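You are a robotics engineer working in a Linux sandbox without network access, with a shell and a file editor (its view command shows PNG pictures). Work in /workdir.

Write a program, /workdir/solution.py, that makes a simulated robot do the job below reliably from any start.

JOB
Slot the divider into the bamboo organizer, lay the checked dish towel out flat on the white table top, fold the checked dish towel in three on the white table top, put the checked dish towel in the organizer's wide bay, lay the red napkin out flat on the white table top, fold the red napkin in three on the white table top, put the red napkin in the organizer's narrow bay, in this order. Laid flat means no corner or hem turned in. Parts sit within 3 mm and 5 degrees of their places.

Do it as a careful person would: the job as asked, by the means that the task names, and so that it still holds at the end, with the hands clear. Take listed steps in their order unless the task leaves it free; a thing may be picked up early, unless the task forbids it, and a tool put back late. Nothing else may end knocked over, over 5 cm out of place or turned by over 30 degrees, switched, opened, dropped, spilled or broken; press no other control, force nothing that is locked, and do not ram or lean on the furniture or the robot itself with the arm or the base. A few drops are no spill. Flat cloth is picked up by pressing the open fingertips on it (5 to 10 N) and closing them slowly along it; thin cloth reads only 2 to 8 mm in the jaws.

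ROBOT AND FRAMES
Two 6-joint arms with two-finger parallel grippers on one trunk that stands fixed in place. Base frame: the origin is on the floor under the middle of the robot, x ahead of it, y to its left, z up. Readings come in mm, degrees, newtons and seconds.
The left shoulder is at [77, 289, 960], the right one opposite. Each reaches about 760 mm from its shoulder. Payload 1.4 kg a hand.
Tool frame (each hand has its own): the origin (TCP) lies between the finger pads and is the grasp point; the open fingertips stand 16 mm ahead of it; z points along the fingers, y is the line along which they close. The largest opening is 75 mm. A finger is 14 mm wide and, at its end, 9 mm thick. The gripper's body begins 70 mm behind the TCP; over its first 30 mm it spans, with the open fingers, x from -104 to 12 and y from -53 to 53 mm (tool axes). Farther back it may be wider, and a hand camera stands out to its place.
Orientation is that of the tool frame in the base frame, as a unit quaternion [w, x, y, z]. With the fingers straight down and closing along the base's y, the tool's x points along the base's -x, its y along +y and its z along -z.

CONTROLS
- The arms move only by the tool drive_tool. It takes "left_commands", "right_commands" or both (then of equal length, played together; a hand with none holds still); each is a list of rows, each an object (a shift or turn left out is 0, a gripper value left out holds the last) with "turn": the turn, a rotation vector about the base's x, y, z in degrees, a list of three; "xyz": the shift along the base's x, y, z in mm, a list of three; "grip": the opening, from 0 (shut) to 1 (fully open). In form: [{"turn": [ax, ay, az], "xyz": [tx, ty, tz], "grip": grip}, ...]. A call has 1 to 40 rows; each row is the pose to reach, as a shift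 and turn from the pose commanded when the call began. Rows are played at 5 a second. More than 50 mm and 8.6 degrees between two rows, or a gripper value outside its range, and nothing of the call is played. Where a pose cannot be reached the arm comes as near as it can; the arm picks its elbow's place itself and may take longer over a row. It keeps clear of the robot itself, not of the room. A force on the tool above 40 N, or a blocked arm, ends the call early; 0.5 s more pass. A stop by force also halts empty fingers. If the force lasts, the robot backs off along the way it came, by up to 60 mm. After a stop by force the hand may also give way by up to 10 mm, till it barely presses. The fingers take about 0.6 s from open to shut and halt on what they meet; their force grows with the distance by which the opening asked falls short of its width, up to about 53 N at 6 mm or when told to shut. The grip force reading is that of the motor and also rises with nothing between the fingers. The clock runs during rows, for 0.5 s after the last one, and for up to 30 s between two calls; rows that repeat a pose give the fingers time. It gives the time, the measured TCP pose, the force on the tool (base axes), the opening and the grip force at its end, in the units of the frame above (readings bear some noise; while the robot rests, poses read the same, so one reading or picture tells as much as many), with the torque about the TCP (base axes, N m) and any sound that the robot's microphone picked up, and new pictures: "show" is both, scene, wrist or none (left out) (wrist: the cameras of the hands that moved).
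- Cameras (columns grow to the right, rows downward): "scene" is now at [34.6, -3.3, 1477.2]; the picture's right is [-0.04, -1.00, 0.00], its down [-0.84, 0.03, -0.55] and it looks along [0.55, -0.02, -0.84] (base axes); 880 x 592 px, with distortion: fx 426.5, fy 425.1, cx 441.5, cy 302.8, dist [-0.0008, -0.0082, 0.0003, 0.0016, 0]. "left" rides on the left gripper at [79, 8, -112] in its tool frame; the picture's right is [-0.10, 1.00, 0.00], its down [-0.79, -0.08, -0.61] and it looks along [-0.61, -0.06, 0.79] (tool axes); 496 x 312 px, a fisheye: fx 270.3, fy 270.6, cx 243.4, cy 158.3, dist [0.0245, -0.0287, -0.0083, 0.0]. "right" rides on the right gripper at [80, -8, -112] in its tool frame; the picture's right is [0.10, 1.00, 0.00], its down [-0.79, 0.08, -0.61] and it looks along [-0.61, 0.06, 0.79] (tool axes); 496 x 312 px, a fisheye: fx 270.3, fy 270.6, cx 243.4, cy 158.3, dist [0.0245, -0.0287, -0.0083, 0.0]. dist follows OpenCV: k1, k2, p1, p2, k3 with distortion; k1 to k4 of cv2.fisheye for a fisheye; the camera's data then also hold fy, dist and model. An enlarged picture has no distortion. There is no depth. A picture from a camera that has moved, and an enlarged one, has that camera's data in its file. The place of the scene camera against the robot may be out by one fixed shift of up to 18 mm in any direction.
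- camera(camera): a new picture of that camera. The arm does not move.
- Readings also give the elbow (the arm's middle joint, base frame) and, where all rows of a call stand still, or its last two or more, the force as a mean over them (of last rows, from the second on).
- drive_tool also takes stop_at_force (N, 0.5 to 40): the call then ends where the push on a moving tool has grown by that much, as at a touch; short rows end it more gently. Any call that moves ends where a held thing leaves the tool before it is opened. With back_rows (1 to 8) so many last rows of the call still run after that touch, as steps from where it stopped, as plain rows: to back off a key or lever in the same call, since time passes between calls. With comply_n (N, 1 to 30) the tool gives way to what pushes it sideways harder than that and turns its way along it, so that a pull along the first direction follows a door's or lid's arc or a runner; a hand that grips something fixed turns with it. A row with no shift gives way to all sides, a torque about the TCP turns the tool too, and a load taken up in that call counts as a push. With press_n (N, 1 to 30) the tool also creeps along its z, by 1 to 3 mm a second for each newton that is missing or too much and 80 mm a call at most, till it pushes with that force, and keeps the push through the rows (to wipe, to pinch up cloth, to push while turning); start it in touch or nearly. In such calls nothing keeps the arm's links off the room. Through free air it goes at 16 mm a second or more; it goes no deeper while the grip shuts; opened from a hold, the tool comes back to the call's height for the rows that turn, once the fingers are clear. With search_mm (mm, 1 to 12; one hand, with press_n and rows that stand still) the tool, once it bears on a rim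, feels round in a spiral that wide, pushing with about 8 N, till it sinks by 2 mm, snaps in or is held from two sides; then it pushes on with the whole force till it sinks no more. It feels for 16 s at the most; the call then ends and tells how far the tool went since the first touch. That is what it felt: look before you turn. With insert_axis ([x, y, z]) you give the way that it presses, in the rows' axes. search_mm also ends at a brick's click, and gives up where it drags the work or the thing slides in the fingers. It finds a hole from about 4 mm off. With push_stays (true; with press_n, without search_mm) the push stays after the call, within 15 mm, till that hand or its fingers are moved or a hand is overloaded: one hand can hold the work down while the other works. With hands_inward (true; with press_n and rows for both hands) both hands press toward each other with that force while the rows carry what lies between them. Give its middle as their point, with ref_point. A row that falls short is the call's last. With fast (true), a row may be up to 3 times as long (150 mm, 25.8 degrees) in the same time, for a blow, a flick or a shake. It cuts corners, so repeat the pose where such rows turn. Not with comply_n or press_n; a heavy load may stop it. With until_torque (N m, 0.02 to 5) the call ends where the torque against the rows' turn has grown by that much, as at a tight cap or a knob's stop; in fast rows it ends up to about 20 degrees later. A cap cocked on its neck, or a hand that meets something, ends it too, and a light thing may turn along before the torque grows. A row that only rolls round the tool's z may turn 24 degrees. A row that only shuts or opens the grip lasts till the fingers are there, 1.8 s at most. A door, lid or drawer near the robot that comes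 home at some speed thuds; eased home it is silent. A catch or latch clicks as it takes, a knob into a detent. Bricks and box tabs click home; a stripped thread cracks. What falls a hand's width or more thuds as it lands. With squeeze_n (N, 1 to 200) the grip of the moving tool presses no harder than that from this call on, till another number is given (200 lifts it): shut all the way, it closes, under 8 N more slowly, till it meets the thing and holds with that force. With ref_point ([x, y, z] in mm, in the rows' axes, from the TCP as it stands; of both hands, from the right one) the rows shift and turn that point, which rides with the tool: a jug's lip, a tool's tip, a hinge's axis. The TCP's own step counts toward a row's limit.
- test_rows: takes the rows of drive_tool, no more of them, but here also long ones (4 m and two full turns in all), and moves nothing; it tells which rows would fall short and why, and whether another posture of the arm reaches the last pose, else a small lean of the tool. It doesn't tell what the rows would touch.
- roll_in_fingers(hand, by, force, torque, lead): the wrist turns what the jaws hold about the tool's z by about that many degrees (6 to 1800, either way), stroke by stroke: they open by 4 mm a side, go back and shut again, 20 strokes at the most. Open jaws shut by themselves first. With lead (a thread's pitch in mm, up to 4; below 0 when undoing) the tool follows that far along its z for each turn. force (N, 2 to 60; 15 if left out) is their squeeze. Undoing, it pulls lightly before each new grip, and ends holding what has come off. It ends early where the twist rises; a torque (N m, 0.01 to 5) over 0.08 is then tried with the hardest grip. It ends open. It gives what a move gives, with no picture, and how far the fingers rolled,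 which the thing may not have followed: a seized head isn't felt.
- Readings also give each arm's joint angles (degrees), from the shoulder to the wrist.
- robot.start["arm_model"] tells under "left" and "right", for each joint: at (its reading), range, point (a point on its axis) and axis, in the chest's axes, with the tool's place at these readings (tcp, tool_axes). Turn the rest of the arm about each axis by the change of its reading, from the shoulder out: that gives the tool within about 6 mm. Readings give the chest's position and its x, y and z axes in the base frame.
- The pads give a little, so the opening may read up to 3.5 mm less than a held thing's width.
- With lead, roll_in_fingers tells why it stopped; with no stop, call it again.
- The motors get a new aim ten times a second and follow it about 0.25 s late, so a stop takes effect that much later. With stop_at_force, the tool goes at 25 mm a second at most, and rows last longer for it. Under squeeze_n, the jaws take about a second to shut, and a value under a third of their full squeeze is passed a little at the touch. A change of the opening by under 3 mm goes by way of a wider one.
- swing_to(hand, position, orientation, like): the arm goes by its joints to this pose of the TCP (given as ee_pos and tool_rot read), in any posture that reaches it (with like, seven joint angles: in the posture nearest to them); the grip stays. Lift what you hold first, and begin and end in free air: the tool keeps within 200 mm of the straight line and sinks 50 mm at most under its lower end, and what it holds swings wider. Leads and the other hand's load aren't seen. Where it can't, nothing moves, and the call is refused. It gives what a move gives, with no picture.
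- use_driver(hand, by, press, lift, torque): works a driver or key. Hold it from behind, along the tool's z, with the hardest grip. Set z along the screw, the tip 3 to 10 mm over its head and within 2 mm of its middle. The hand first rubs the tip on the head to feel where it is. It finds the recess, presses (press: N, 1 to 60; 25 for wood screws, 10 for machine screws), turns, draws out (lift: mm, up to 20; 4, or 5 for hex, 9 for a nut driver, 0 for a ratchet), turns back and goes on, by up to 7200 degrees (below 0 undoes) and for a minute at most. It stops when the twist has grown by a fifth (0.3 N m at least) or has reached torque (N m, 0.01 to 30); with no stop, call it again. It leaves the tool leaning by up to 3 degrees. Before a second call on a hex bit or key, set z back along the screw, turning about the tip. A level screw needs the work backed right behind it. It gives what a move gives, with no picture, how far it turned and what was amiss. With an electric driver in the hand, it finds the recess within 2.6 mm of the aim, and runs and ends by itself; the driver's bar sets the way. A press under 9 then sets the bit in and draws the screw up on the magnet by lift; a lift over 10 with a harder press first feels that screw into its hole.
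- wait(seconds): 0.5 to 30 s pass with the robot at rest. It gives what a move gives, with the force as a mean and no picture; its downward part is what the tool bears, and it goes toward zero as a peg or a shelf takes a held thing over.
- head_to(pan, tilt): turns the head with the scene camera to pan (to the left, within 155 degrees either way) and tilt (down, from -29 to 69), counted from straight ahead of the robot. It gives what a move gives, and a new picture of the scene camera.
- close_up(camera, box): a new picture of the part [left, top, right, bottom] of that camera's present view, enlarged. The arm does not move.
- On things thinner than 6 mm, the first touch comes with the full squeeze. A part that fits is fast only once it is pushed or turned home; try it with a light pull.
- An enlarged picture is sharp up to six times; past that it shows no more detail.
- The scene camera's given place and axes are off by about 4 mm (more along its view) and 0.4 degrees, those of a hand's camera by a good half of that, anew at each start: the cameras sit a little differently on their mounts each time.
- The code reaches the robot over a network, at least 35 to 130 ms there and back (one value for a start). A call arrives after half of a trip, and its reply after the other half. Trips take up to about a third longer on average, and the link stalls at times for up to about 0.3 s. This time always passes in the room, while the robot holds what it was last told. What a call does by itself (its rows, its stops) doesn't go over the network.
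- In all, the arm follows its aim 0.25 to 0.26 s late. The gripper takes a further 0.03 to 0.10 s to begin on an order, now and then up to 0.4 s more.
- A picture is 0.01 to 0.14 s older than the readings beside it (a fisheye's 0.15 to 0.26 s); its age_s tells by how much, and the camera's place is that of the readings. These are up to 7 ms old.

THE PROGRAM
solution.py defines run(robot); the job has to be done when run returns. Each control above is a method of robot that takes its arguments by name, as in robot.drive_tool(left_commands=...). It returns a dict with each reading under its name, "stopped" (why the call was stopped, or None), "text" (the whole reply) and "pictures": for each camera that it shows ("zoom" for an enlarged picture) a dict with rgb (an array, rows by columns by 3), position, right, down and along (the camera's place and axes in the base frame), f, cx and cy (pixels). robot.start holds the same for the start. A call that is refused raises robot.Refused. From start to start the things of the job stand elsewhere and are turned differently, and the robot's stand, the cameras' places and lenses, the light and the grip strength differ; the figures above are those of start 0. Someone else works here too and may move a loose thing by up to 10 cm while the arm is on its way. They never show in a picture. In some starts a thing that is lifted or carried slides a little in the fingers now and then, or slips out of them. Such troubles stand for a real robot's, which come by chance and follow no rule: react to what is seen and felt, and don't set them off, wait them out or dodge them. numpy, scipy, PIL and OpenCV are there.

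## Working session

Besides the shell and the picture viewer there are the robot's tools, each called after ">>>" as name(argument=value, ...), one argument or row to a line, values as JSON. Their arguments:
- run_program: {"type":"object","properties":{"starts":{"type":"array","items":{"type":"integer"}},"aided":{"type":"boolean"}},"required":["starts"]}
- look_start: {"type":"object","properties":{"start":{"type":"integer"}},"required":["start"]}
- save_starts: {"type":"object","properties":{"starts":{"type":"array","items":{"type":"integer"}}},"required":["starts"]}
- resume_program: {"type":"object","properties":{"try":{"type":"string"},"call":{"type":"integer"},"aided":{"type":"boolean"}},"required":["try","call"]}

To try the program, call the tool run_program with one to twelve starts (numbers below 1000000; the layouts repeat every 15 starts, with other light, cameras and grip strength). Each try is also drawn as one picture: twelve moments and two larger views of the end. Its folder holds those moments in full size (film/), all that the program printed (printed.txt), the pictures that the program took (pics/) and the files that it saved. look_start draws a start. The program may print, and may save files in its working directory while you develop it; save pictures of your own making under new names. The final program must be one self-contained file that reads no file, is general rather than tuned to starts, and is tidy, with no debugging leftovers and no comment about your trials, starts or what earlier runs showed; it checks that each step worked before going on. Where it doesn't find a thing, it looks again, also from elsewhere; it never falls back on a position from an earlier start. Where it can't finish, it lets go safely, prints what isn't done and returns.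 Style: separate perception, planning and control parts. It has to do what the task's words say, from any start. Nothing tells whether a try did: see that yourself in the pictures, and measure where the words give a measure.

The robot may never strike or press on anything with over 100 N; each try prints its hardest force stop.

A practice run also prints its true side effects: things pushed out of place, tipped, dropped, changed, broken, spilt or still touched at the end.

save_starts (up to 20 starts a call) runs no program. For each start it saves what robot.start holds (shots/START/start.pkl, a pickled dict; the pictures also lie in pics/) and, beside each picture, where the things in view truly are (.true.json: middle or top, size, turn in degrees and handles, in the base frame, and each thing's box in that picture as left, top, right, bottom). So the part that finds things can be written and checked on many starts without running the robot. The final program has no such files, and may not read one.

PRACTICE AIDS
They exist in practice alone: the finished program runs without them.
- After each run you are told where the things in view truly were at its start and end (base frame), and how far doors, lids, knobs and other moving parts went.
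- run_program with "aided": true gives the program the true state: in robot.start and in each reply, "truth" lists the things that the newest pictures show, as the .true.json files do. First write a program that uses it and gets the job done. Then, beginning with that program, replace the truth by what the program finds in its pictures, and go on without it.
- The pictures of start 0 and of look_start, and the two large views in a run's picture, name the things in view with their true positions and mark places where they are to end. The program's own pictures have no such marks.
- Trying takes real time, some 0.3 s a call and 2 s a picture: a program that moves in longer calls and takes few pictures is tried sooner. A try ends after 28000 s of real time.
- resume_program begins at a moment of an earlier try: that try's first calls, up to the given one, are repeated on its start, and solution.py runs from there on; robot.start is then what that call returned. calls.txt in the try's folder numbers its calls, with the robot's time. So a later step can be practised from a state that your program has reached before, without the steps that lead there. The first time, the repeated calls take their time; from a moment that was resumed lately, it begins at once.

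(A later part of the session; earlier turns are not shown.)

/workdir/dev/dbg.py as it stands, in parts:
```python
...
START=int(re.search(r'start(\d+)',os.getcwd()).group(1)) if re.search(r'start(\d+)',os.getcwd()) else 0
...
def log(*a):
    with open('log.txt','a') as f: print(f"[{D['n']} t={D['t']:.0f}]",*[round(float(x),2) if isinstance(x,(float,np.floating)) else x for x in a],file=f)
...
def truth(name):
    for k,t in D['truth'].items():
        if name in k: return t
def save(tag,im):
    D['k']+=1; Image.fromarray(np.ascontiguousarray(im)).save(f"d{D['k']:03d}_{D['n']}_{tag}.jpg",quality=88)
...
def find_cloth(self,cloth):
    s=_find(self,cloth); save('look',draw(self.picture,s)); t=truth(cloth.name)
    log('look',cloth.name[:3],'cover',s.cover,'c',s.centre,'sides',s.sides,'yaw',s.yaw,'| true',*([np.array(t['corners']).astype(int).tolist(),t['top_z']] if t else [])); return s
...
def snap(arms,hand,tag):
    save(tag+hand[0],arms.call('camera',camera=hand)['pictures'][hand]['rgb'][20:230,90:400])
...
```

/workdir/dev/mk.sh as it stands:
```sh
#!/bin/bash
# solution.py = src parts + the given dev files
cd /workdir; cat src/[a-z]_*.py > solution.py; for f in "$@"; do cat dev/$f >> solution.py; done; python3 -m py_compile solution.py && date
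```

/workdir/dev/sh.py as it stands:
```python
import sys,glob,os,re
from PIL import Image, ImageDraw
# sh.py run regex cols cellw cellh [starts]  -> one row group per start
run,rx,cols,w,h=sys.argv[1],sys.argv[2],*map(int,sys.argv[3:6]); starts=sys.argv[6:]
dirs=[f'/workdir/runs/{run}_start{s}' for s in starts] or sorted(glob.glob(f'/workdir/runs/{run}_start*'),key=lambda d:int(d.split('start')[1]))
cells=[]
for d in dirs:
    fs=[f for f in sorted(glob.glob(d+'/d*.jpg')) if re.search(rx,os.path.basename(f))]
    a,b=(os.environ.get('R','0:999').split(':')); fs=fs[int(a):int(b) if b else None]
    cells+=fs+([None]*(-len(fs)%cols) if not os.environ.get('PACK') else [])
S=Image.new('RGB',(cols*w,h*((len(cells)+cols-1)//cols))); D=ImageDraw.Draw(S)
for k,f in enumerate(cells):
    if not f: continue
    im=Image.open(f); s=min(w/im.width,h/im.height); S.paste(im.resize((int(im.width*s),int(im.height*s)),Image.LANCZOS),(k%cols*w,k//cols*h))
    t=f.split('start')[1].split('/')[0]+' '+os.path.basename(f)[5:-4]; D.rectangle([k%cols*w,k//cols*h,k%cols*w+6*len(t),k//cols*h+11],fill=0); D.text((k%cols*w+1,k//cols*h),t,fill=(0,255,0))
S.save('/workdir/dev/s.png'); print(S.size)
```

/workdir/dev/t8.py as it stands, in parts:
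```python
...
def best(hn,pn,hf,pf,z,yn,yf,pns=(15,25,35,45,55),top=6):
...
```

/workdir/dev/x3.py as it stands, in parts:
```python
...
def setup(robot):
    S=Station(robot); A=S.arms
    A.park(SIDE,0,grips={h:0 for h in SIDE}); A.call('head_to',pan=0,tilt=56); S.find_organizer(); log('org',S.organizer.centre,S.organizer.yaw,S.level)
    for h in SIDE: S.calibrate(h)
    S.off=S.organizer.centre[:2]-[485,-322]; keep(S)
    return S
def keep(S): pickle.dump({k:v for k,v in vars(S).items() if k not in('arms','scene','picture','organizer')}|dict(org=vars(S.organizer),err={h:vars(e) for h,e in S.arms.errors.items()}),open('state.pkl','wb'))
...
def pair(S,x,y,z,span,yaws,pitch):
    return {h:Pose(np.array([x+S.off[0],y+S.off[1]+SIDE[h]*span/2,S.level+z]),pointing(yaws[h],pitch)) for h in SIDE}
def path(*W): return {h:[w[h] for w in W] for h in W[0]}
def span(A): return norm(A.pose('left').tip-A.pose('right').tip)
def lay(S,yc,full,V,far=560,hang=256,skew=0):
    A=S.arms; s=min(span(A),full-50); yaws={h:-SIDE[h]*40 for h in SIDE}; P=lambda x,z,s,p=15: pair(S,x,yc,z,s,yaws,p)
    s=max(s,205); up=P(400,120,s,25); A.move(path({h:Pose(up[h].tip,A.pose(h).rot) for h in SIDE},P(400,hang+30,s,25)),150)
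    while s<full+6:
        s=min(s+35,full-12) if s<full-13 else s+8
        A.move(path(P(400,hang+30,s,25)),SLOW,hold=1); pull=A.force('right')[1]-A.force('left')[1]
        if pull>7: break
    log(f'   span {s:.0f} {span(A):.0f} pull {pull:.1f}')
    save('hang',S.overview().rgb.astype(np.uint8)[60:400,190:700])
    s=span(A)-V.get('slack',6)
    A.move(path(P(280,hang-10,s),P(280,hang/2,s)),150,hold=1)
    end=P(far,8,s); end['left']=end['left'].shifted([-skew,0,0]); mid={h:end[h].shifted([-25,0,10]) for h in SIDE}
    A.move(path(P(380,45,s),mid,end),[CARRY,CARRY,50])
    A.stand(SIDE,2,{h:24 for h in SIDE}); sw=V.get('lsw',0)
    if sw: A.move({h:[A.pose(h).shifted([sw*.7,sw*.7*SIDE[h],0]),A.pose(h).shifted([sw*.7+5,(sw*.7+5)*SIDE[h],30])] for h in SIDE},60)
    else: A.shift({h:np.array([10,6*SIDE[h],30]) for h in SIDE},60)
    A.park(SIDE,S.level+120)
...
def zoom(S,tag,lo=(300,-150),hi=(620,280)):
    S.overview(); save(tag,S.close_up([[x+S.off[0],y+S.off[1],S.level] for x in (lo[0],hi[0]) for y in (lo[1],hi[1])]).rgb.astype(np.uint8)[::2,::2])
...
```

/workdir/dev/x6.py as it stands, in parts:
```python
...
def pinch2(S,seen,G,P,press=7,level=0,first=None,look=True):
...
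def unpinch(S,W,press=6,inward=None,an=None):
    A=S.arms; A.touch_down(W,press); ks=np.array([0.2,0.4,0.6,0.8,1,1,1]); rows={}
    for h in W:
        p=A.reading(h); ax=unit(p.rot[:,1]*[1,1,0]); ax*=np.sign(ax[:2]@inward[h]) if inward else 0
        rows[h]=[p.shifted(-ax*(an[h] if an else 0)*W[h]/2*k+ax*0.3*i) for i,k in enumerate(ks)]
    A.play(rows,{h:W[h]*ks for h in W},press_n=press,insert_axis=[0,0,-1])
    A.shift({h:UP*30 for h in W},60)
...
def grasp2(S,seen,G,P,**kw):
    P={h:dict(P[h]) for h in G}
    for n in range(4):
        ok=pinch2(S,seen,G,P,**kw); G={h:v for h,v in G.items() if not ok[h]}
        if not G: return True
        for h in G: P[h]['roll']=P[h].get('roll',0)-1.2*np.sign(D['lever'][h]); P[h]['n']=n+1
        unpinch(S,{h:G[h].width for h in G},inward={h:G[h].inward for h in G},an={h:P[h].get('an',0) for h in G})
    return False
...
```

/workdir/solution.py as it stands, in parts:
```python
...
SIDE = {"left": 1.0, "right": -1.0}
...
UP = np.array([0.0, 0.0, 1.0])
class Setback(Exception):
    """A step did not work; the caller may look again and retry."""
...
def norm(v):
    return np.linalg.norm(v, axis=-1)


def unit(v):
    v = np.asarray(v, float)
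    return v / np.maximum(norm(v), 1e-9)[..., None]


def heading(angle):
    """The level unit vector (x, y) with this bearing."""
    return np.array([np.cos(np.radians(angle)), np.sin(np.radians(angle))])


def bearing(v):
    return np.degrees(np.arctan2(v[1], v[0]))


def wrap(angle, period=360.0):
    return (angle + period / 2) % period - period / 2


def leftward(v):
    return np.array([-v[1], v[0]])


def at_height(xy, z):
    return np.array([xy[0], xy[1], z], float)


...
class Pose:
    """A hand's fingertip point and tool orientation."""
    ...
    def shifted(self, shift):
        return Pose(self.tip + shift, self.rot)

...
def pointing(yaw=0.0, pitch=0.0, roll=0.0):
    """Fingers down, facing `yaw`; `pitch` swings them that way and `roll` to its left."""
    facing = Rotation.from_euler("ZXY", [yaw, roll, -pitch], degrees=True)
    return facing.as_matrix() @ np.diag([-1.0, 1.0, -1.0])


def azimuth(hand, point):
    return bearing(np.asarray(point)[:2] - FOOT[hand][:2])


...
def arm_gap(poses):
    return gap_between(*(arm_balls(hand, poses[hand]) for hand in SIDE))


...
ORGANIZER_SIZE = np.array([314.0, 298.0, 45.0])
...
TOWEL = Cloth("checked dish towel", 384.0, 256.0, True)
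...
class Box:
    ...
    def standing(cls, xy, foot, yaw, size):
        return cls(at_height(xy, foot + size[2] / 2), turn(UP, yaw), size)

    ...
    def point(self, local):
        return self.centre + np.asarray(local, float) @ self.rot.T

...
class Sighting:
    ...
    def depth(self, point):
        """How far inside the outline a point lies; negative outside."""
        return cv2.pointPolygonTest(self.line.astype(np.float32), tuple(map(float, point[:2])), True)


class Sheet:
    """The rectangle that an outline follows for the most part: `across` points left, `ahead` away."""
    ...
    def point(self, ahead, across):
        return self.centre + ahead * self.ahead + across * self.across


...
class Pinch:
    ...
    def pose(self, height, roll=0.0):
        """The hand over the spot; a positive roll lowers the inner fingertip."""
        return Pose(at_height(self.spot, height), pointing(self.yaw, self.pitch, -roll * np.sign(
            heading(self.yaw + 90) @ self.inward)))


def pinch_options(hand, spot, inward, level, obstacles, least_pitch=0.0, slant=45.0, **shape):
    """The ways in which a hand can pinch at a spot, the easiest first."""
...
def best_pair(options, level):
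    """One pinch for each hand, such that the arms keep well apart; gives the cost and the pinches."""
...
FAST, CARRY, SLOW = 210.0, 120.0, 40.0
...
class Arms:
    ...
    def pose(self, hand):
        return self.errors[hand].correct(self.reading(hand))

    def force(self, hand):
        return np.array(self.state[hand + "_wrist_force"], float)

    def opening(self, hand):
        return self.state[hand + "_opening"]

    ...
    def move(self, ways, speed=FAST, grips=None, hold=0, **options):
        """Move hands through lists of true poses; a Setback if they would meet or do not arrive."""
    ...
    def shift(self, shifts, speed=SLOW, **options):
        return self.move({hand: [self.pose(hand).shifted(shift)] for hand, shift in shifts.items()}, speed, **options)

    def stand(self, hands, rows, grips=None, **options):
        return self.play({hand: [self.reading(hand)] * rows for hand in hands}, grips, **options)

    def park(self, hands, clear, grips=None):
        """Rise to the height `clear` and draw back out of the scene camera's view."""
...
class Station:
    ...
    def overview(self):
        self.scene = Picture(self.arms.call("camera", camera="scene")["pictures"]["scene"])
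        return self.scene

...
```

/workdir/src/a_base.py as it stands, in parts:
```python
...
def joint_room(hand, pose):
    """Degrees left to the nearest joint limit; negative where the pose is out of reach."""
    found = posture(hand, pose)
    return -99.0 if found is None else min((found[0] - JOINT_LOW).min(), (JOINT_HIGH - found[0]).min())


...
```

```bash
cd /workdir; cat > dev/an3.py <<'EOF'
import glob,re,sys,collections
import numpy as np
R=[]
for d in sorted(glob.glob(f'/workdir/runs/{sys.argv[1]}_start*'),key=lambda d:int(d.split('start')[1])):
    L=open(d+'/log.txt').read(); s=d.split('start')[1]
    rs=[eval(m,{'np':np}) for m in re.findall(r'RES (\{.*\})',L)]; R+=rs
    print(s,L.split('\n')[0][8:],'|',' '.join(f"{r['k'][:6]}{r['h']}{'H' if r.get('heap') else ''}:{r['open']}({r['lever'][-1]})" for r in rs if r['k']!='edge'),'|',re.findall(r'span \d+ (\d+)',L),re.findall(r'(?:Setback|Error): (.{0,60})',L))
E=[r for r in R if r['k']=='edge']
for key in ('w','pitch',('press','first'),'level',('level','w'),('level','press','first')):
    g=collections.defaultdict(list)
    for r in E: g[tuple(r[k] for k in key) if isinstance(key,tuple) else r[key]].append(r['ok'])
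    print(key,{k:f'{sum(v)}/{len(v)}' for k,v in sorted(g.items(),key=str)})
print('ok lever',[r['lever'][-1] for r in E if r['ok']]); print('bad',[(r['lever'],r['w'],r['press']) for r in E if not r['ok']])
EOF
python3 dev/an3.py 018; PACK=1 python3 dev/sh.py 018 '_C' 10 190 160
```

```text
0 tail small 6 | taillH:2.4(-12) tailrH:0.2(23) tailrH:0.2(15) tailrH:2.2(2) smalll:2.0(11) smallr:0.2(13) smallr:1.7(16) | ['344'] []
1 tail30 crossout 6 | tail30lH:2.4(18) tail30rH:0.0(17) tail30rH:0.1(14) tail30rH:1.8(-10) crossor:2.1(-14) | ['352'] []
2 cross tail 6 | crosslH:1.9(17) crossrH:0.0(-2) crossrH:0.0(19) crossrH:0.0(-21) crossrH:0.1(16) | [] []
3 crossout tail30 6 | crossolH:1.8(-23) crossorH:0.0(15) crossorH:0.1(14) crossorH:0.0(10) crossorH:1.4(-28) tail30l:0.0(-1) tail30l:1.5(14) | ['327'] []
4 soft tail0 6 | softlH:2.1(15) softrH:1.9(24) tail0l:2.3(-5) tail0r:0.1(10) tail0r:1.7(-22) | ['359'] ['the fingers did not reach the table']
5 tail0 cross 6 | tail0lH:3.9(19) tail0rH:2.5(9) crossl:1.8(-5) crossr:2.1(24) | ['311'] ['a hand did not arrive']
6 tail soft 25 | taillH:2.6(-14) tailrH:0.0(18) tailrH:0.0(14) tailrH:0.0(0) tailrH:1.7(-18) softl:1.9(-31) softr:0.1(21) softr:0.0(15) softr:1.9(-28) | ['349'] ['a hand did not arrive']
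7 tail30 small 25 | tail30lH:2.3(6) tail30rH:0.2(20) tail30rH:1.9(16) smalll:1.8(17) | ['346'] ['the fingers did not reach the table']
8 cross crossout 25 | crosslH:2.6(5) crossrH:0.0(13) crossrH:0.3(-11) crossrH:0.2(12) crossrH:1.8(14) crossol:0.0(-13) crossor:1.8(22) crossol:2.8(-23) | ['330'] []
9 crossout tail 25 | crossolH:2.2(-17) crossorH:0.1(19) crossorH:0.0(-26) crossorH:0.9(20) | [] ['a hand did not arrive']
10 soft tail30 25 | softlH:4.7(5) softrH:1.7(19) tail30l:0.0(1) tail30r:0.0(10) tail30l:0.1(-7) tail30r:0.0(-10) tail30l:0.0(4) tail30r:0.2(13) tail30l:0.0(-14) tail30r:0.0(-13) | ['353'] ['the fingers did not reach the table']
11 tail0 tail0 25 | tail0lH:2.0(-11) tail0rH:0.2(9) tail0rH:0.3(8) tail0rH:2.1(-9) tail0l:2.4(14) tail0r:1.7(1) | ['343'] []
w {36.0: '26/42', 50.0: '30/33', 66.0: '30/31'}
pitch {0: '25/34', 18: '27/36', 32: '34/36'}
('press', 'first') {(12, None): '28/36', (18, None): '15/18', (7, 18): '25/32', (7, None): '18/20'}
level {0: '49/56', 3: '37/50'}
('level', 'w') {(0, 36.0): '19/25', (0, 50.0): '15/16', (0, 66.0): '15/15', (3, 36.0): '7/17', (3, 50.0): '15/17', (3, 66.0): '15/16'}
('level', 'press', 'first') {(0, 12, None): '18/20', (0, 18, None): '8/8', (0, 7, 18): '13/16', (0, 7, None): '10/12', (3, 12, None): '10/16', (3, 18, None): '7/10', (3, 7, 18): '12/16', (3, 7, None): '8/8'}
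ok lever [5, -15, -15, -3, 24, 2, -3, 6, 12, 5, -1, -4, -4, -18, -9, -8, 0, 0, -9, 0, 4, -1, -3, -5, -5, -4, -2, -3, -6, 5, -7, 0, -7, -4, 0, -1, -8, 13, 0, 4, -19, -1, -13, 3, -17, 15, -28, 26, -23, -8, 3, -9, -4, -9, -11, 12, -2, 25, 18, -3, 5, -10, -9, -1, 11, 14, 22, 18, -6, 16, -1, 2, -11, 5, 12, -2, 14, -19, -15, -21, -10, 12, 4, -15, -19, -3]
bad [([-8, 0, 1, 0], 36.0, 18), ([-23], 36.0, 12), ([13, -19, -5, 12], 36.0, 18), ([14], 36.0, 7), ([-10, 10, 9, -8], 36.0, 12), ([-7, 1, 1, -2], 50.0, 7), ([-42, -42, -38, -40], 66.0, 7), ([-7, 0, -3, -2], 50.0, 7), ([-27, -29, -25, -27], 36.0, 18), ([11], 36.0, 12), ([-13, -18, 14, -6], 36.0, 12), ([-7, 3, 4, 6], 36.0, 7), ([5, 6, -17, -3], 36.0, 12), ([-7], 36.0, 7), ([11, -9, -12, 10], 36.0, 12), ([-23], 36.0, 7), ([-18, 23, 19, -19], 36.0, 12), ([4, 3, 2, 4], 36.0, 12), ([7], 36.0, 7), ([-27], 50.0, 7)]
(1900, 640)
```

View /workdir/dev/s.png

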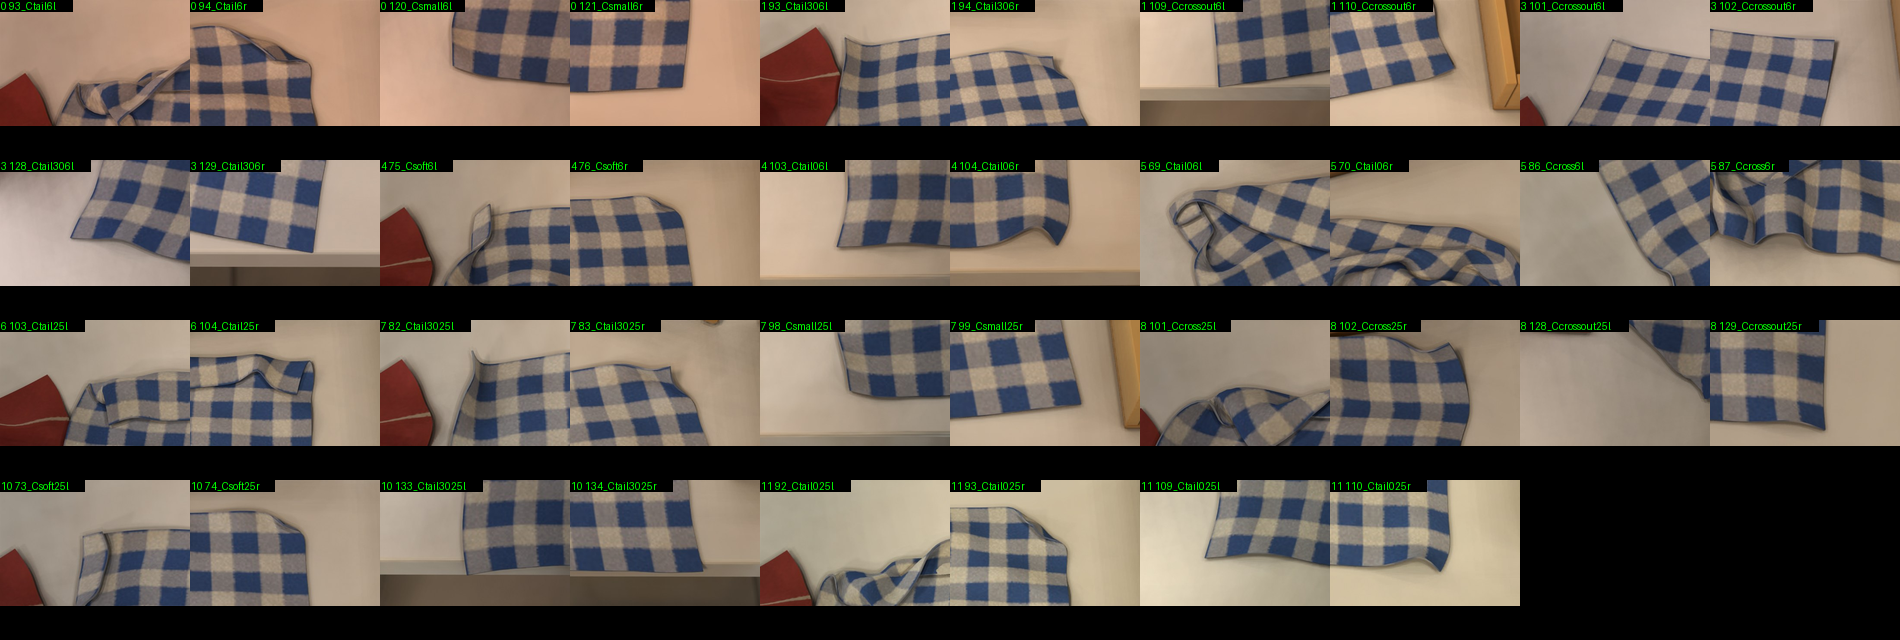

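```bash
cd /workdir && python3 dev/sh.py 018 'hang|land|look' 9 215 160 3 11 0 8 1 && cp dev/s.png dev/s1.png
```

```text
(1935, 800)
```

View /workdir/dev/s1.png

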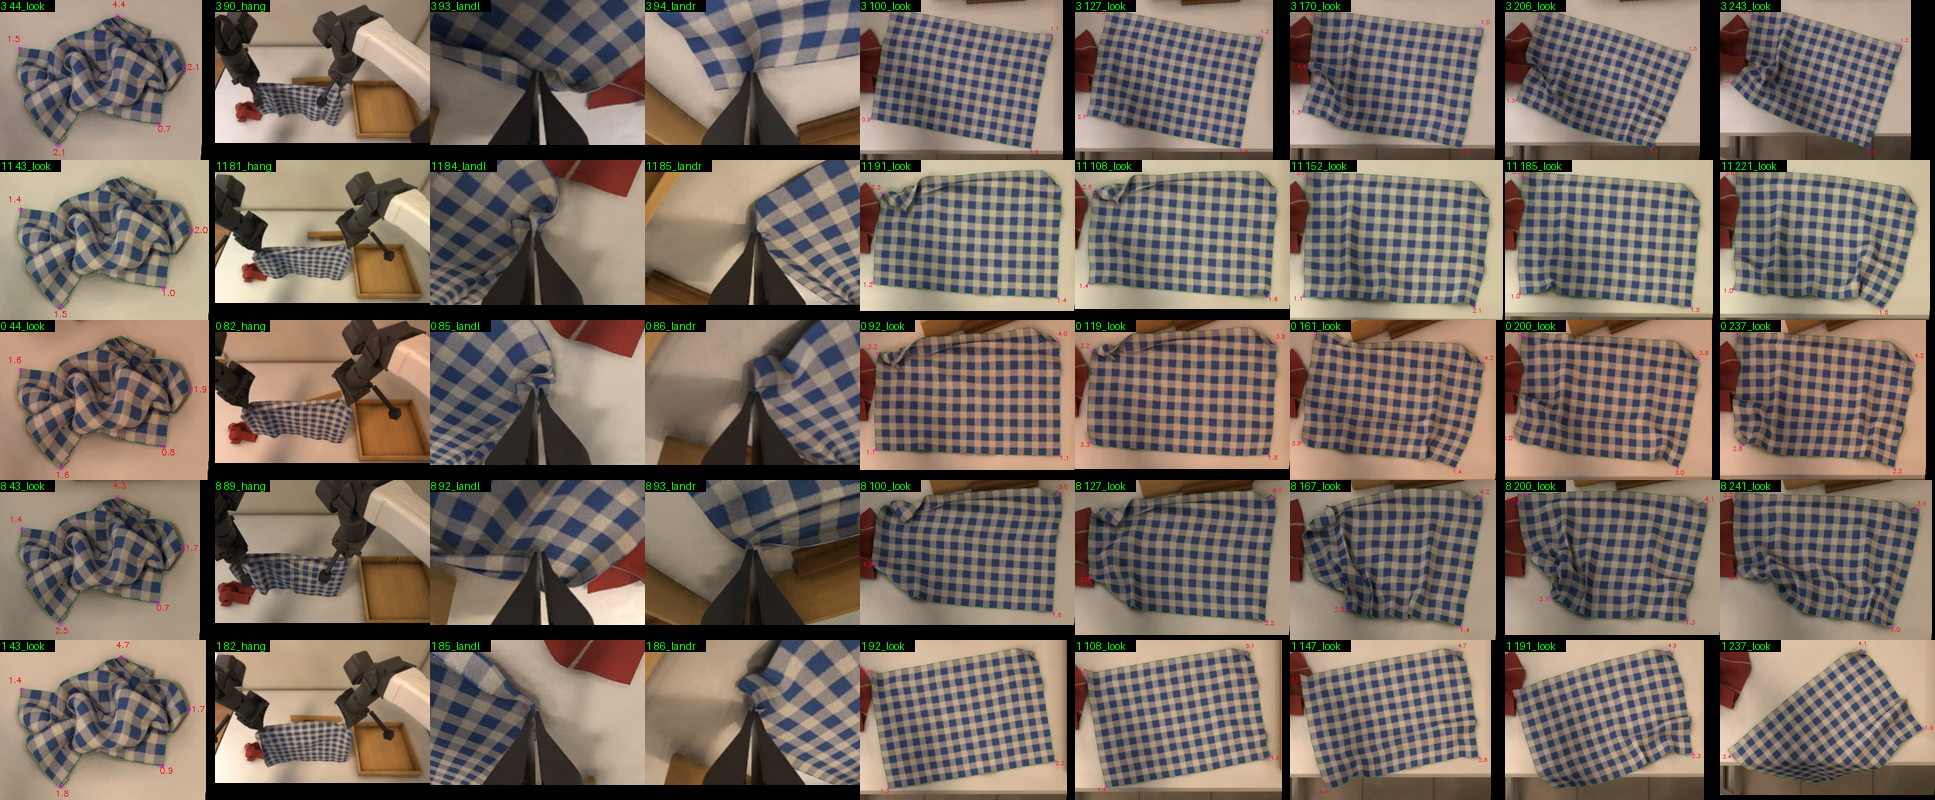

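```bash
cd /workdir && sed -i '/^@guarded/,$d' dev/x6.py && cat > dev/x7.py <<'EOF'
GR=dict(scoop=dict(a=10.6,b=10.6,skew=45,w=44,an=1,roll=-1),edge=dict(a=17,b=11,skew=0,w=46,an=1,roll=-1),pleat=dict(a=33,b=12,skew=0,w=50,an=1,roll=-1),
        pleat2=dict(a=45,b=12,skew=0,w=56,an=0,roll=0),pleat3=dict(a=38,b=9,skew=0,w=56,an=0.5,roll=-0.5),cross=dict(a=10,b=10,skew=-45,w=40,an=0,roll=0))
def edge_options(S,h,point,along,side,k,least=24):
    k=GR[k]; spot=point+along*k['a']+side*k['b']; o=[]; sg=np.sign(leftward(along)@side)
    for sk in (-15,0,15):
        for p in pinch_options(h,spot,heading(bearing(along)+sg*k['skew']+sk),S.level,[S.organizer],least,0,width=k['w']):
            p.cost+=(sk/15)**2*0.3-((p.pitch-18)/25)**2+((p.pitch-31)/15)**2; p.along=along; o.append(p)
    return sorted(o,key=lambda p:p.cost)
def take_edge(S,seen,C,k):
    O={}
    for h in SIDE:
        p,e=C[h]; e=sorted(e,key=lambda v:v[1]*SIDE[h]); O[h]=edge_options(S,h,p,e[0],e[1],k)
        for g in O[h]: g.air=wrap(g.yaw-SIDE[h]*90-bearing(g.along))
        O[h]=[g for g in O[h] if abs(g.air)<85]
    cost,G=best_pair(O,S.level)
    if G is None: raise Setback('no pair '+str([len(O[h]) for h in SIDE]))
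    log('take',k,cost,{h:(round(g.yaw),round(g.air),g.pitch) for h,g in G.items()})
    if not grasp2(S,seen,G,{h:dict(GR[k],k=k) for h in SIDE}): raise Setback('pinch')
    return G
def lay3(S,G,k,back,predrag=0,yc=62,full=384,hang=256,near=306,drag=15):
    A=S.arms; K=GR[k]; full-=2*K['a']; s=max(min(span(A),full-30),205); yaws={h:G[h].air for h in SIDE}
    Q=lambda x,z,s,p=20: pair(S,x,yc,z,s,yaws,p)
    up=Q(430,120,s); A.move(path({h:Pose(up[h].tip,A.pose(h).rot) for h in SIDE},Q(420,hang+30,s)),150)
    while s<full+10:
        s=min(s+35,full-56) if s<full-57 else s+8
        A.move(path(Q(420,hang+30,s)),SLOW,hold=1); pull=A.force('right')[1]-A.force('left')[1]
        if pull>7: break
    log(f'   span {s:.0f} {span(A):.0f} pull {pull:.1f}')
    save('hang',S.overview().rgb.astype(np.uint8)[60:400,190:700]); s=span(A)-5; b=K['b']; far=near+260
    if predrag or not back:
        A.move(path(Q(280,hang-10,s),Q(280,hang/2,s)),150,hold=1)
        A.move(path(Q(380,45,s,28),Q(far-b-25,18,s,30),Q(far-b,8,s,30)),[CARRY,CARRY,50])
    if back:
        A.move(path(Q(far+drag-60,hang-40,s),Q(far+drag,hang+12,s)),130,hold=4)
        A.move(path(Q(far+drag-12,hang-22,s),Q(near+b+50,45,s,28),Q(near+b+12,14,s,30),Q(near+b,8,s,30)),[60,CARRY,80,50])
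    unpinch(S,{h:K['w']+4 for h in SIDE},inward={h:np.array([0.3 if back else -0.3,-SIDE[h]]) for h in SIDE},an={h:1 if K['skew']>=0 else 0 for h in SIDE})
    A.park(SIDE,S.level+120)
def ridge(S,seen,sh,across,way,V):
    A=S.arms; w=V.get('w',56); b=V.get('b',13); best=np.inf,None
    for near in SIDE:
        O={}
        for h in SIDE:
            e=-1 if h==near else 1; p=sh.point(e*sh.depth/2,across)
            for _ in range(60):
                d=seen.depth(p)
                if abs(d-b)<1: break
                p=p-e*sh.ahead*np.sign(b-d)
            O[h]=[g for g in pinch_options(h,p,sh.across*np.sign(way[-1][0]-way[-3][0]),S.level,[S.organizer],20,0,width=w) if abs(g.yaw)<60]
            for g in O[h]: g.cost=((g.pitch-32)/15)**2
        c=best_pair(O,S.level)
        if c[0]<best[0]: best=c
        if c[1] and len(way)>6: break
    G=best[1]
    if G is None: raise Setback('no ridge pair')
    log('ridge',best[0],{h:(g.spot.round(),g.pitch) for h,g in G.items()},arm_gap({h:g.pose(S.level) for h,g in G.items()}))
    if not grasp2(S,seen,G,{h:dict(k='ridge',an=0,roll=0) for h in SIDE}): raise Setback('pinch')
    mid=np.mean([g.spot for g in G.values()],0); out={h:unit(g.spot-mid) for h,g in G.items()}
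    W=lambda pts:{h:[Pose(at_height(g.spot+out[h]*V.get('taut',2)+sh.across*a,S.level+z),g.pose(0).rot) for a,z in pts] for h,g in G.items()}
    A.move(W(way[:3]),90,hold=3); zoom(S,'top')
    A.move(W(way[3:]),90); a,z=way[-1]; sg=np.sign(a-way[-3][0])
    A.stand(SIDE,2,{h:20 for h in SIDE}); sw=V.get('sw',30)
    A.move(W([(a+sg*sw,z),(a+sg*(sw+4),z+35)]),60)
    A.move({h:[A.pose(h).shifted(at_height(heading(azimuth(h,A.pose(h).tip)+90*SIDE[h])*60,25)-A.pose(h).rot[:,2]*50)] for h in SIDE},CARRY)
    A.park(SIDE,S.level+120)
def stow2(S,seen,V,bay_y=-260):
    A=S.arms; sh=Sheet(seen.line); log('sheet',sh.centre-S.off,sh.yaw,sh.depth,sh.span); h='right'; ins=V.get('tin',25); w=V.get('tw',70); far=V.get('far')
    if far: g=min([g for g in pinch_options(h,sh.point(sh.depth/2-ins,0),sh.across,S.level,[],20,0,width=w,thickness=8) if abs(g.yaw)<60],key=lambda g:abs(g.pitch-32))
    else: g=min([g for g in pinch_options(h,sh.point(-sh.depth/2+ins,0),sh.ahead,S.level,[],0,0,width=w,thickness=8) if g.yaw>0],key=lambda g:abs(g.pitch-V.get('tpi',18)))
    for n in range(3):
        pinch2(S,seen,{h:g},{h:dict(k='stack',an=V.get('ta',1),roll=V.get('tr',-1)-n)},press=V.get('tp',8)+4*n)
        if A.opening(h)>4.5 or n==2: break
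        unpinch(S,{h:w},inward={h:g.inward},an={h:V.get('ta',1)})
    snap(A,h,'stack'); p=A.pose(h).tip; L=sh.depth-(ins if far else ins+w/2-15); Y=0 if far else -90; P=lambda x,y,z,Y=Y: Pose(np.array([x+S.off[0],y+S.off[1],S.level+z]),pointing(Y,15 if far else 0))
    sg=-1 if far else 1
    A.move({h:[Pose(p+at_height(sh.ahead*40*sg,L*0.45),pointing(g.yaw,10)),Pose(p+at_height(sh.ahead*140*sg,L+85)-[0,30,0],pointing(g.yaw,10))]},100,hold=2)
    A.move({h:[P(400,-120,L+85,0),P(290,bay_y,L+85),P(290,bay_y,L*0.6+45)]},100,hold=3); zoom(S,'over',(300,-480),(700,-150))
    A.move({h:[P(400,bay_y,80),P(350+L,bay_y,22),P(356+L,bay_y,14)]},80)
    unpinch(S,{h:w*0.8},inward={h:np.array([-1,0.1])},an={h:0 if far else 0.7}); A.shift({h:UP*40},60); A.park([h],S.level+120); zoom(S,'done',(320,-480),(680,-160)); log(truth('towel'))
@guarded
def run(robot):
    i=START%15; k1=['scoop','edge','pleat','cross'][i%4]; k2=['pleat','pleat2','pleat3'][i%3]; pre=i//4%2; Z=i%2==i//6%2
    V=[dict(),dict(far=1,tin=18,tw=75,ta=0,tr=0,tp=12,sw=15),dict(tp=14,tpi=30,w=64),dict(tin=20,tw=60,ta=0.5,tr=-3,taut=6)][i//3]; log(k1,pre,k2,'Z' if Z else 'L',V)
    S=setup(robot); A=S.arms
    seen=S.find_cloth(TOWEL); T={'right':S.off+[403,-46],'left':S.off+[371,108]}; C={h:min(seen.corners,key=lambda c:norm(c.point-T[h])) for h in SIDE}
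    lay3(S,take_edge(S,seen,{h:(c.point,c.edges) for h,c in C.items()},k1),k1,True,pre); seen=S.find_cloth(TOWEL); keep(S)
    sh=Sheet(seen.line); C={h:min(seen.corners,key=lambda c:norm(c.point-sh.point(sh.depth/2,SIDE[h]*sh.span/2))) for h in SIDE}
    lay3(S,take_edge(S,seen,{h:(c.point,c.edges) for h,c in C.items()},k2),k2,False); seen=S.find_cloth(TOWEL); keep(S)
    sh=Sheet(seen.line); log('sheet',sh.centre-S.off,sh.yaw,sh.depth,sh.span)
    if Z:
        ridge(S,seen,sh,64,[(10,15),(30,25),(10,75),(-50,100),(-100,95),(-150,60),(-180,25),(-190,16)],V); seen=S.find_cloth(TOWEL)
    else:
        ridge(S,seen,sh,64,[(-10,40),(-50,95),(-100,118),(-85,95),(-10,30),(10,12)],V); seen=S.find_cloth(TOWEL); sh=Sheet(seen.line); log('sheet',sh.centre-S.off,sh.yaw,sh.depth,sh.span)
        ridge(S,seen,sh,-sh.span/2+122,[(15,40),(55,90),(100,110),(88,90),(25,35),(5,15)],V); seen=S.find_cloth(TOWEL)
    keep(S); stow2(S,seen,V)
EOF
dev/mk.sh dbg.py x3.py x6.py x7.py; cat > dev/t10.py <<'EOF'
import sys; sys.path.insert(0,'/workdir'); import os; os.chdir('/tmp')
from solution import *
class S: level=740; organizer=Box.standing([485,-322],740,0,ORGANIZER_SIZE)
for k in ('scoop','edge','pleat','cross'):
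  O={}
  for h,p,e in (('left',[371,108],(heading(-40),heading(38))),('right',[403,-46],(heading(82),heading(-5)))):
    O[h]=edge_options(S,h,np.array(p,float),e[0],e[1],k)
    for g in O[h]: g.air=wrap(g.yaw-SIDE[h]*90-bearing(g.along))
    O[h]=[g for g in O[h] if abs(g.air)<85]
  c,G=best_pair(O,740); print(k,c,[len(O[h]) for h in O],G and {h:(round(g.yaw),round(g.air),g.pitch) for h,g in G.items()})
EOF
python3 dev/t10.py
```

```text
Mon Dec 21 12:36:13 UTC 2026
scoop inf [0, 7] None
edge inf [9, 9] None
pleat inf [9, 9] None
cross 0.44512908822714925 [9, 9] {'left': (5, -45, np.float64(30.0)), 'right': (37, 45, np.float64(36.0))}
```

```bash
cd /workdir && python3 - <<'EOF'
s=open('dev/x7.py').read()
s=s.replace("""    if G is None: raise Setback('no pair '+str([len(O[h]) for h in SIDE]))
""","""    if G is None:
        g=O['left'][0]; aside=Pose(at_height(g.spot,S.level+14),pointing(g.air,20,-25))
        o=[r for r in O['right'] if arm_gap({'left':aside,'right':r.pose(S.level+10)})>15]
        if not o: raise Setback('no pair')
        G={'left':g,'right':o[0]}; log('take seq',k,{h:(round(g.yaw),round(g.air),g.pitch) for h,g in G.items()})
        if not grasp2(S,seen,{'left':g},{'left':dict(GR[k],k=k)}): raise Setback('pinch')
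        S.arms.move({'left':[aside]},CARRY)
        if not grasp2(S,seen,{'right':o[0]},{'right':dict(GR[k],k=k)}): raise Setback('pinch')
        return G
""").replace("k1=['scoop','edge','pleat','cross'][i%4]","k1=['pleat3','edge','pleat','cross'][i%4]")
open('dev/x7.py','w').write(s)
EOF
cat >> dev/t10.py <<'EOF'
  if O['left']:
    g=O['left'][0]; aside=Pose(at_height(g.spot,754),pointing(g.air,20,-25)); print(joint_room('left',aside),[round(arm_gap({'left':aside,'right':r.pose(750)})) for r in O['right']])
EOF
dev/mk.sh dbg.py x3.py x6.py x7.py; python3 dev/t10.py
```

```text
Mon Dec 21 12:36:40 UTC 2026
scoop inf [0, 7] None
edge inf [9, 9] None
46.64277702657904 [52, 50, 54, 59, 60, 47, 58, 43, 52]
pleat inf [9, 9] None
50.75092382639845 [26, 25, 27, 33, 36, 20, 32, 17, 25]
cross 0.44512908822714925 [9, 9] {'left': (5, -45, np.float64(30.0)), 'right': (37, 45, np.float64(36.0))}
57.443369909993436 [48, 58, 39, 47, 51, 54, 41, 40, 63]
```

>>> run_program(
  starts=[0,1,2,3,4,5,6,7,8,9,10,11],
  aided=true,
)

```text
start 0: the program ran to its end; ended at 122 s after 73 calls; force stops 0; side effects: linen divider is still touched; picture: runs/019_start0/film.png
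truly, at the start (base frame, mm): bamboo divider middle [633.0, 25.0, 772.0], turned -69.0 degrees; checked dish towel middle [470.0, 50.0, 759.0]; white table top top [635.0, -22.0, 740.0], turned 90.0 degrees; organizer's wide bay top [485.0, -260.0, 744.0], turned 0.0 degrees; red napkin middle [466.0, 354.0, 762.0]; organizer's narrow bay top [485.0, -406.0, 744.0], turned 0.0 degrees; bamboo organizer middle [485.0, -322.0, 762.0], turned 0.0 degrees; slotted rest middle [633.0, 25.0, 751.0], turned -69.0 degrees
truly, at the end (base frame, mm): bamboo divider middle [664.0, -6.0, 778.0], turned -54.0 degrees; checked dish towel middle [416.0, 36.0, 747.0]; white table top top [635.0, -22.0, 740.0], turned 90.0 degrees; organizer's wide bay top [485.0, -260.0, 744.0], turned 0.0 degrees; red napkin middle [466.0, 354.0, 762.0]; slotted rest middle [661.0, -9.0, 751.0], turned -54.0 degrees; bamboo organizer middle [485.0, -322.0, 762.0], turned 0.0 degrees
EXC

start 1: the program ran to its end; ended at 109 s after 72 calls; force stops 0; side effects: check towel is still touched; picture: runs/019_start1/film.png
truly, at the start (base frame, mm): bamboo divider middle [677.0, 41.0, 772.0], turned -92.0 degrees; checked dish towel middle [470.0, 49.0, 759.0]; white table top top [635.0, -22.0, 740.0], turned 90.0 degrees; organizer's wide bay top [485.0, -261.0, 744.0], turned 0.0 degrees; red napkin middle [466.0, 353.0, 762.0]; organizer's narrow bay top [485.0, -407.0, 744.0], turned 0.0 degrees; bamboo organizer middle [485.0, -322.0, 762.0], turned 0.0 degrees
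truly, at the end (base frame, mm): bamboo divider middle [677.0, 41.0, 772.0], turned -92.0 degrees; checked dish towel middle [434.0, 60.0, 744.0]; white table top top [635.0, -22.0, 740.0], turned 90.0 degrees; organizer's wide bay top [485.0, -261.0, 744.0], turned 0.0 degrees; red napkin middle [466.0, 353.0, 762.0]; bamboo organizer middle [485.0, -322.0, 762.0], turned 0.0 degrees; slotted rest middle [677.0, 41.0, 751.0], turned -92.0 degrees
EXC

start 2: the program ran to its end; ended at 92 s after 61 calls; force stops 0; side effects: check towel is still touched; picture: runs/019_start2/film.png
truly, at the start (base frame, mm): bamboo divider middle [674.0, 7.0, 772.0], turned -107.0 degrees; checked dish towel middle [470.0, 49.0, 759.0]; white table top top [635.0, -22.0, 740.0], turned 90.0 degrees; organizer's wide bay top [485.0, -261.0, 744.0], turned 0.0 degrees; red napkin middle [466.0, 353.0, 762.0]; organizer's narrow bay top [485.0, -407.0, 744.0], turned 0.0 degrees; bamboo organizer middle [485.0, -322.0, 762.0], turned 0.0 degrees; slotted rest middle [674.0, 7.0, 751.0], turned -107.0 degrees
truly, at the end (base frame, mm): bamboo divider middle [674.0, 7.0, 772.0], turned -107.0 degrees; checked dish towel middle [433.0, 87.0, 938.0]; white table top top [635.0, -22.0, 740.0], turned 90.0 degrees; organizer's wide bay top [485.0, -261.0, 744.0], turned 0.0 degrees; red napkin middle [466.0, 353.0, 762.0]; organizer's narrow bay top [485.0, -407.0, 744.0], turned 0.0 degrees; slotted rest middle [674.0, 7.0, 751.0], turned -107.0 degrees; bamboo organizer middle [485.0, -322.0, 762.0], turned 0.0 degrees
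EXC

start 3: the program ran to its end; ended at 154 s after 103 calls; force stops 0; side effects: none; picture: runs/019_start3/film.png
truly, at the start (base frame, mm): bamboo divider middle [653.0, 1.0, 772.0], turned -86.0 degrees; checked dish towel middle [470.0, 49.0, 759.0]; white table top top [635.0, -22.0, 740.0], turned 90.0 degrees; organizer's wide bay top [485.0, -261.0, 744.0], turned 0.0 degrees; red napkin middle [466.0, 353.0, 762.0]; organizer's narrow bay top [485.0, -407.0, 744.0], turned 0.0 degrees; bamboo organizer middle [485.0, -322.0, 762.0], turned 0.0 degrees; slotted rest middle [653.0, 1.0, 751.0], turned -86.0 degrees
truly, at the end (base frame, mm): bamboo divider middle [653.0, 1.0, 772.0], turned -86.0 degrees; checked dish towel middle [450.0, 40.0, 742.0]; white table top top [635.0, -22.0, 740.0], turned 90.0 degrees; organizer's wide bay top [485.0, -261.0, 744.0], turned 0.0 degrees; red napkin middle [466.0, 354.0, 762.0]; organizer's narrow bay top [485.0, -407.0, 744.0], turned 0.0 degrees; slotted rest middle [653.0, 1.0, 751.0], turned -86.0 degrees; bamboo organizer middle [485.0, -323.0, 762.0], turned 0.0 degrees
EXC

start 4: the program ran to its end; ended at 169 s after 104 calls; force stops 0; side effects: none; picture: runs/019_start4/film.png
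truly, at the start (base frame, mm): bamboo divider middle [625.0, 5.0, 772.0], turned -87.0 degrees; checked dish towel middle [470.0, 49.0, 759.0]; white table top top [635.0, -22.0, 740.0], turned 90.0 degrees; organizer's wide bay top [485.0, -261.0, 744.0], turned 0.0 degrees; red napkin middle [466.0, 353.0, 762.0]; organizer's narrow bay top [485.0, -407.0, 744.0], turned 0.0 degrees; bamboo organizer middle [485.0, -322.0, 762.0], turned 0.0 degrees; slotted rest middle [625.0, 5.0, 751.0], turned -87.0 degrees
truly, at the end (base frame, mm): bamboo divider middle [625.0, 5.0, 772.0], turned -87.0 degrees; checked dish towel middle [443.0, 62.0, 742.0]; white table top top [635.0, -22.0, 740.0], turned 90.0 degrees; organizer's wide bay top [485.0, -261.0, 744.0], turned 0.0 degrees; red napkin middle [466.0, 353.0, 762.0]; organizer's narrow bay top [485.0, -407.0, 744.0], turned 0.0 degrees; slotted rest middle [625.0, 5.0, 751.0], turned -87.0 degrees; bamboo organizer middle [485.0, -322.0, 762.0], turned 0.0 degrees
EXC

start 5: the program ran to its end; ended at 112 s after 72 calls; force stops 1, the hardest at 41 N; side effects: check towel is still touched; picture: runs/019_start5/film.png
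truly, at the start (base frame, mm): bamboo divider middle [650.0, 34.0, 772.0], turned -70.0 degrees; checked dish towel middle [470.0, 49.0, 759.0]; white table top top [635.0, -22.0, 740.0], turned 90.0 degrees; organizer's wide bay top [485.0, -261.0, 744.0], turned 0.0 degrees; red napkin middle [466.0, 353.0, 762.0]; organizer's narrow bay top [485.0, -407.0, 744.0], turned 0.0 degrees; bamboo organizer middle [485.0, -322.0, 762.0], turned 0.0 degrees; slotted rest middle [650.0, 34.0, 751.0], turned -70.0 degrees
truly, at the end (base frame, mm): bamboo divider middle [650.0, 34.0, 772.0], turned -70.0 degrees; checked dish towel middle [444.0, 65.0, 743.0]; white table top top [635.0, -22.0, 740.0], turned 90.0 degrees; organizer's wide bay top [485.0, -261.0, 744.0], turned 0.0 degrees; red napkin middle [466.0, 353.0, 762.0]; bamboo organizer middle [485.0, -322.0, 762.0], turned 0.0 degrees; slotted rest middle [650.0, 34.0, 751.0], turned -70.0 degrees
EXC

start 6: the program ran to its end; ended at 166 s after 103 calls; force stops 0; side effects: none; picture: runs/019_start6/film.png
truly, at the start (base frame, mm): bamboo divider middle [610.0, 19.0, 772.0], turned -91.0 degrees; checked dish towel middle [470.0, 50.0, 759.0]; white table top top [635.0, -22.0, 740.0], turned 90.0 degrees; organizer's wide bay top [485.0, -260.0, 744.0], turned 0.0 degrees; red napkin middle [466.0, 354.0, 762.0]; organizer's narrow bay top [485.0, -406.0, 744.0], turned 0.0 degrees; bamboo organizer middle [485.0, -322.0, 762.0], turned 0.0 degrees; slotted rest middle [610.0, 19.0, 751.0], turned -91.0 degrees
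truly, at the end (base frame, mm): bamboo divider middle [610.0, 19.0, 772.0], turned -91.0 degrees; checked dish towel middle [457.0, 57.0, 742.0]; white table top top [635.0, -22.0, 740.0], turned 90.0 degrees; organizer's wide bay top [485.0, -260.0, 744.0], turned 0.0 degrees; red napkin middle [466.0, 354.0, 762.0]; organizer's narrow bay top [485.0, -406.0, 744.0], turned 0.0 degrees; slotted rest middle [610.0, 19.0, 751.0], turned -91.0 degrees; bamboo organizer middle [485.0, -322.0, 762.0], turned 0.0 degrees
EXC

start 7: the program ran to its end; ended at 164 s after 97 calls; force stops 0; side effects: none; picture: runs/019_start7/film.png
truly, at the start (base frame, mm): bamboo divider middle [704.0, -12.0, 772.0], turned -117.0 degrees; checked dish towel middle [470.0, 49.0, 759.0]; white table top top [635.0, -22.0, 740.0], turned 90.0 degrees; organizer's wide bay top [485.0, -261.0, 744.0], turned 0.0 degrees; red napkin middle [466.0, 353.0, 762.0]; organizer's narrow bay top [485.0, -407.0, 744.0], turned 0.0 degrees; bamboo organizer middle [485.0, -322.0, 762.0], turned 0.0 degrees; slotted rest middle [704.0, -12.0, 751.0], turned -117.0 degrees
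truly, at the end (base frame, mm): bamboo divider middle [704.0, -12.0, 772.0], turned -117.0 degrees; checked dish towel middle [454.0, 49.0, 741.0]; white table top top [635.0, -22.0, 740.0], turned 90.0 degrees; red napkin middle [466.0, 354.0, 762.0]; organizer's narrow bay top [485.0, -407.0, 744.0], turned 0.0 degrees; slotted rest middle [704.0, -12.0, 751.0], turned -117.0 degrees; bamboo organizer middle [485.0, -322.0, 762.0], turned 0.0 degrees
EXC

start 8: the program ran to its end; ended at 171 s after 106 calls; force stops 0; side effects: none; picture: runs/019_start8/film.png
truly, at the start (base frame, mm): bamboo divider middle [615.0, 18.0, 772.0], turned -88.0 degrees; checked dish towel middle [470.0, 50.0, 759.0]; white table top top [635.0, -22.0, 740.0], turned 90.0 degrees; organizer's wide bay top [485.0, -260.0, 744.0], turned 0.0 degrees; red napkin middle [466.0, 354.0, 762.0]; organizer's narrow bay top [485.0, -406.0, 744.0], turned 0.0 degrees; bamboo organizer middle [485.0, -322.0, 762.0], turned 0.0 degrees; slotted rest middle [615.0, 18.0, 751.0], turned -88.0 degrees
truly, at the end (base frame, mm): bamboo divider middle [615.0, 18.0, 772.0], turned -88.0 degrees; checked dish towel middle [439.0, 52.0, 741.0]; white table top top [635.0, -22.0, 740.0], turned 90.0 degrees; organizer's wide bay top [485.0, -260.0, 744.0], turned 0.0 degrees; red napkin middle [466.0, 354.0, 762.0]; organizer's narrow bay top [485.0, -406.0, 744.0], turned 0.0 degrees; slotted rest middle [615.0, 18.0, 751.0], turned -88.0 degrees; bamboo organizer middle [485.0, -322.0, 762.0], turned 0.0 degrees
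EXC

start 9: the program ran to its end; ended at 154 s after 100 calls; force stops 0; side effects: none; picture: runs/019_start9/film.png
truly, at the start (base frame, mm): bamboo divider middle [628.0, 69.0, 772.0], turned -102.0 degrees; checked dish towel middle [470.0, 49.0, 759.0]; white table top top [635.0, -22.0, 740.0], turned 90.0 degrees; organizer's wide bay top [485.0, -261.0, 744.0], turned 0.0 degrees; red napkin middle [466.0, 353.0, 762.0]; organizer's narrow bay top [485.0, -407.0, 744.0], turned 0.0 degrees; bamboo organizer middle [485.0, -322.0, 762.0], turned 0.0 degrees; slotted rest middle [628.0, 69.0, 751.0], turned -102.0 degrees
truly, at the end (base frame, mm): bamboo divider middle [629.0, 77.0, 772.0], turned -98.0 degrees; checked dish towel middle [446.0, 72.0, 742.0]; white table top top [635.0, -22.0, 740.0], turned 90.0 degrees; organizer's wide bay top [485.0, -261.0, 744.0], turned 0.0 degrees; red napkin middle [466.0, 353.0, 762.0]; organizer's narrow bay top [485.0, -407.0, 744.0], turned 0.0 degrees; slotted rest middle [629.0, 73.0, 751.0], turned -98.0 degrees
EXC

start 10: the program ran to its end; ended at 171 s after 99 calls; force stops 0; side effects: none; picture: runs/019_start10/film.png
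truly, at the start (base frame, mm): bamboo divider middle [620.0, 13.0, 772.0], turned -94.0 degrees; checked dish towel middle [470.0, 49.0, 759.0]; white table top top [635.0, -22.0, 740.0], turned 90.0 degrees; organizer's wide bay top [485.0, -261.0, 744.0], turned 0.0 degrees; red napkin middle [466.0, 353.0, 762.0]; organizer's narrow bay top [485.0, -407.0, 744.0], turned 0.0 degrees; bamboo organizer middle [485.0, -322.0, 762.0], turned 0.0 degrees; slotted rest middle [620.0, 13.0, 751.0], turned -94.0 degrees
truly, at the end (base frame, mm): bamboo divider middle [620.0, 13.0, 772.0], turned -94.0 degrees; checked dish towel middle [437.0, 50.0, 741.0]; white table top top [635.0, -22.0, 740.0], turned 90.0 degrees; organizer's wide bay top [485.0, -261.0, 744.0], turned 0.0 degrees; red napkin middle [466.0, 353.0, 762.0]; organizer's narrow bay top [485.0, -407.0, 744.0], turned 0.0 degrees; slotted rest middle [620.0, 13.0, 751.0], turned -94.0 degrees; bamboo organizer middle [485.0, -322.0, 762.0], turned 0.0 degrees
EXC

start 11: the program ran to its end; ended at 161 s after 106 calls; force stops 0; side effects: check towel is still touched; picture: runs/019_start11/film.png
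truly, at the start (base frame, mm): bamboo divider middle [722.0, -64.0, 772.0], turned -88.0 degrees; checked dish towel middle [470.0, 49.0, 759.0]; white table top top [635.0, -22.0, 740.0], turned 90.0 degrees; organizer's wide bay top [485.0, -261.0, 744.0], turned 0.0 degrees; red napkin middle [466.0, 353.0, 762.0]; organizer's narrow bay top [485.0, -407.0, 744.0], turned 0.0 degrees; bamboo organizer middle [485.0, -322.0, 762.0], turned 0.0 degrees
truly, at the end (base frame, mm): bamboo divider middle [722.0, -64.0, 772.0], turned -88.0 degrees; checked dish towel middle [488.0, 44.0, 744.0]; white table top top [635.0, -22.0, 740.0], turned 90.0 degrees; red napkin middle [466.0, 354.0, 762.0]; organizer's narrow bay top [485.0, -407.0, 744.0], turned 0.0 degrees; slotted rest middle [722.0, -64.0, 751.0], turned -88.0 degrees; bamboo organizer middle [485.0, -322.0, 762.0], turned 0.0 degrees
EXC
```

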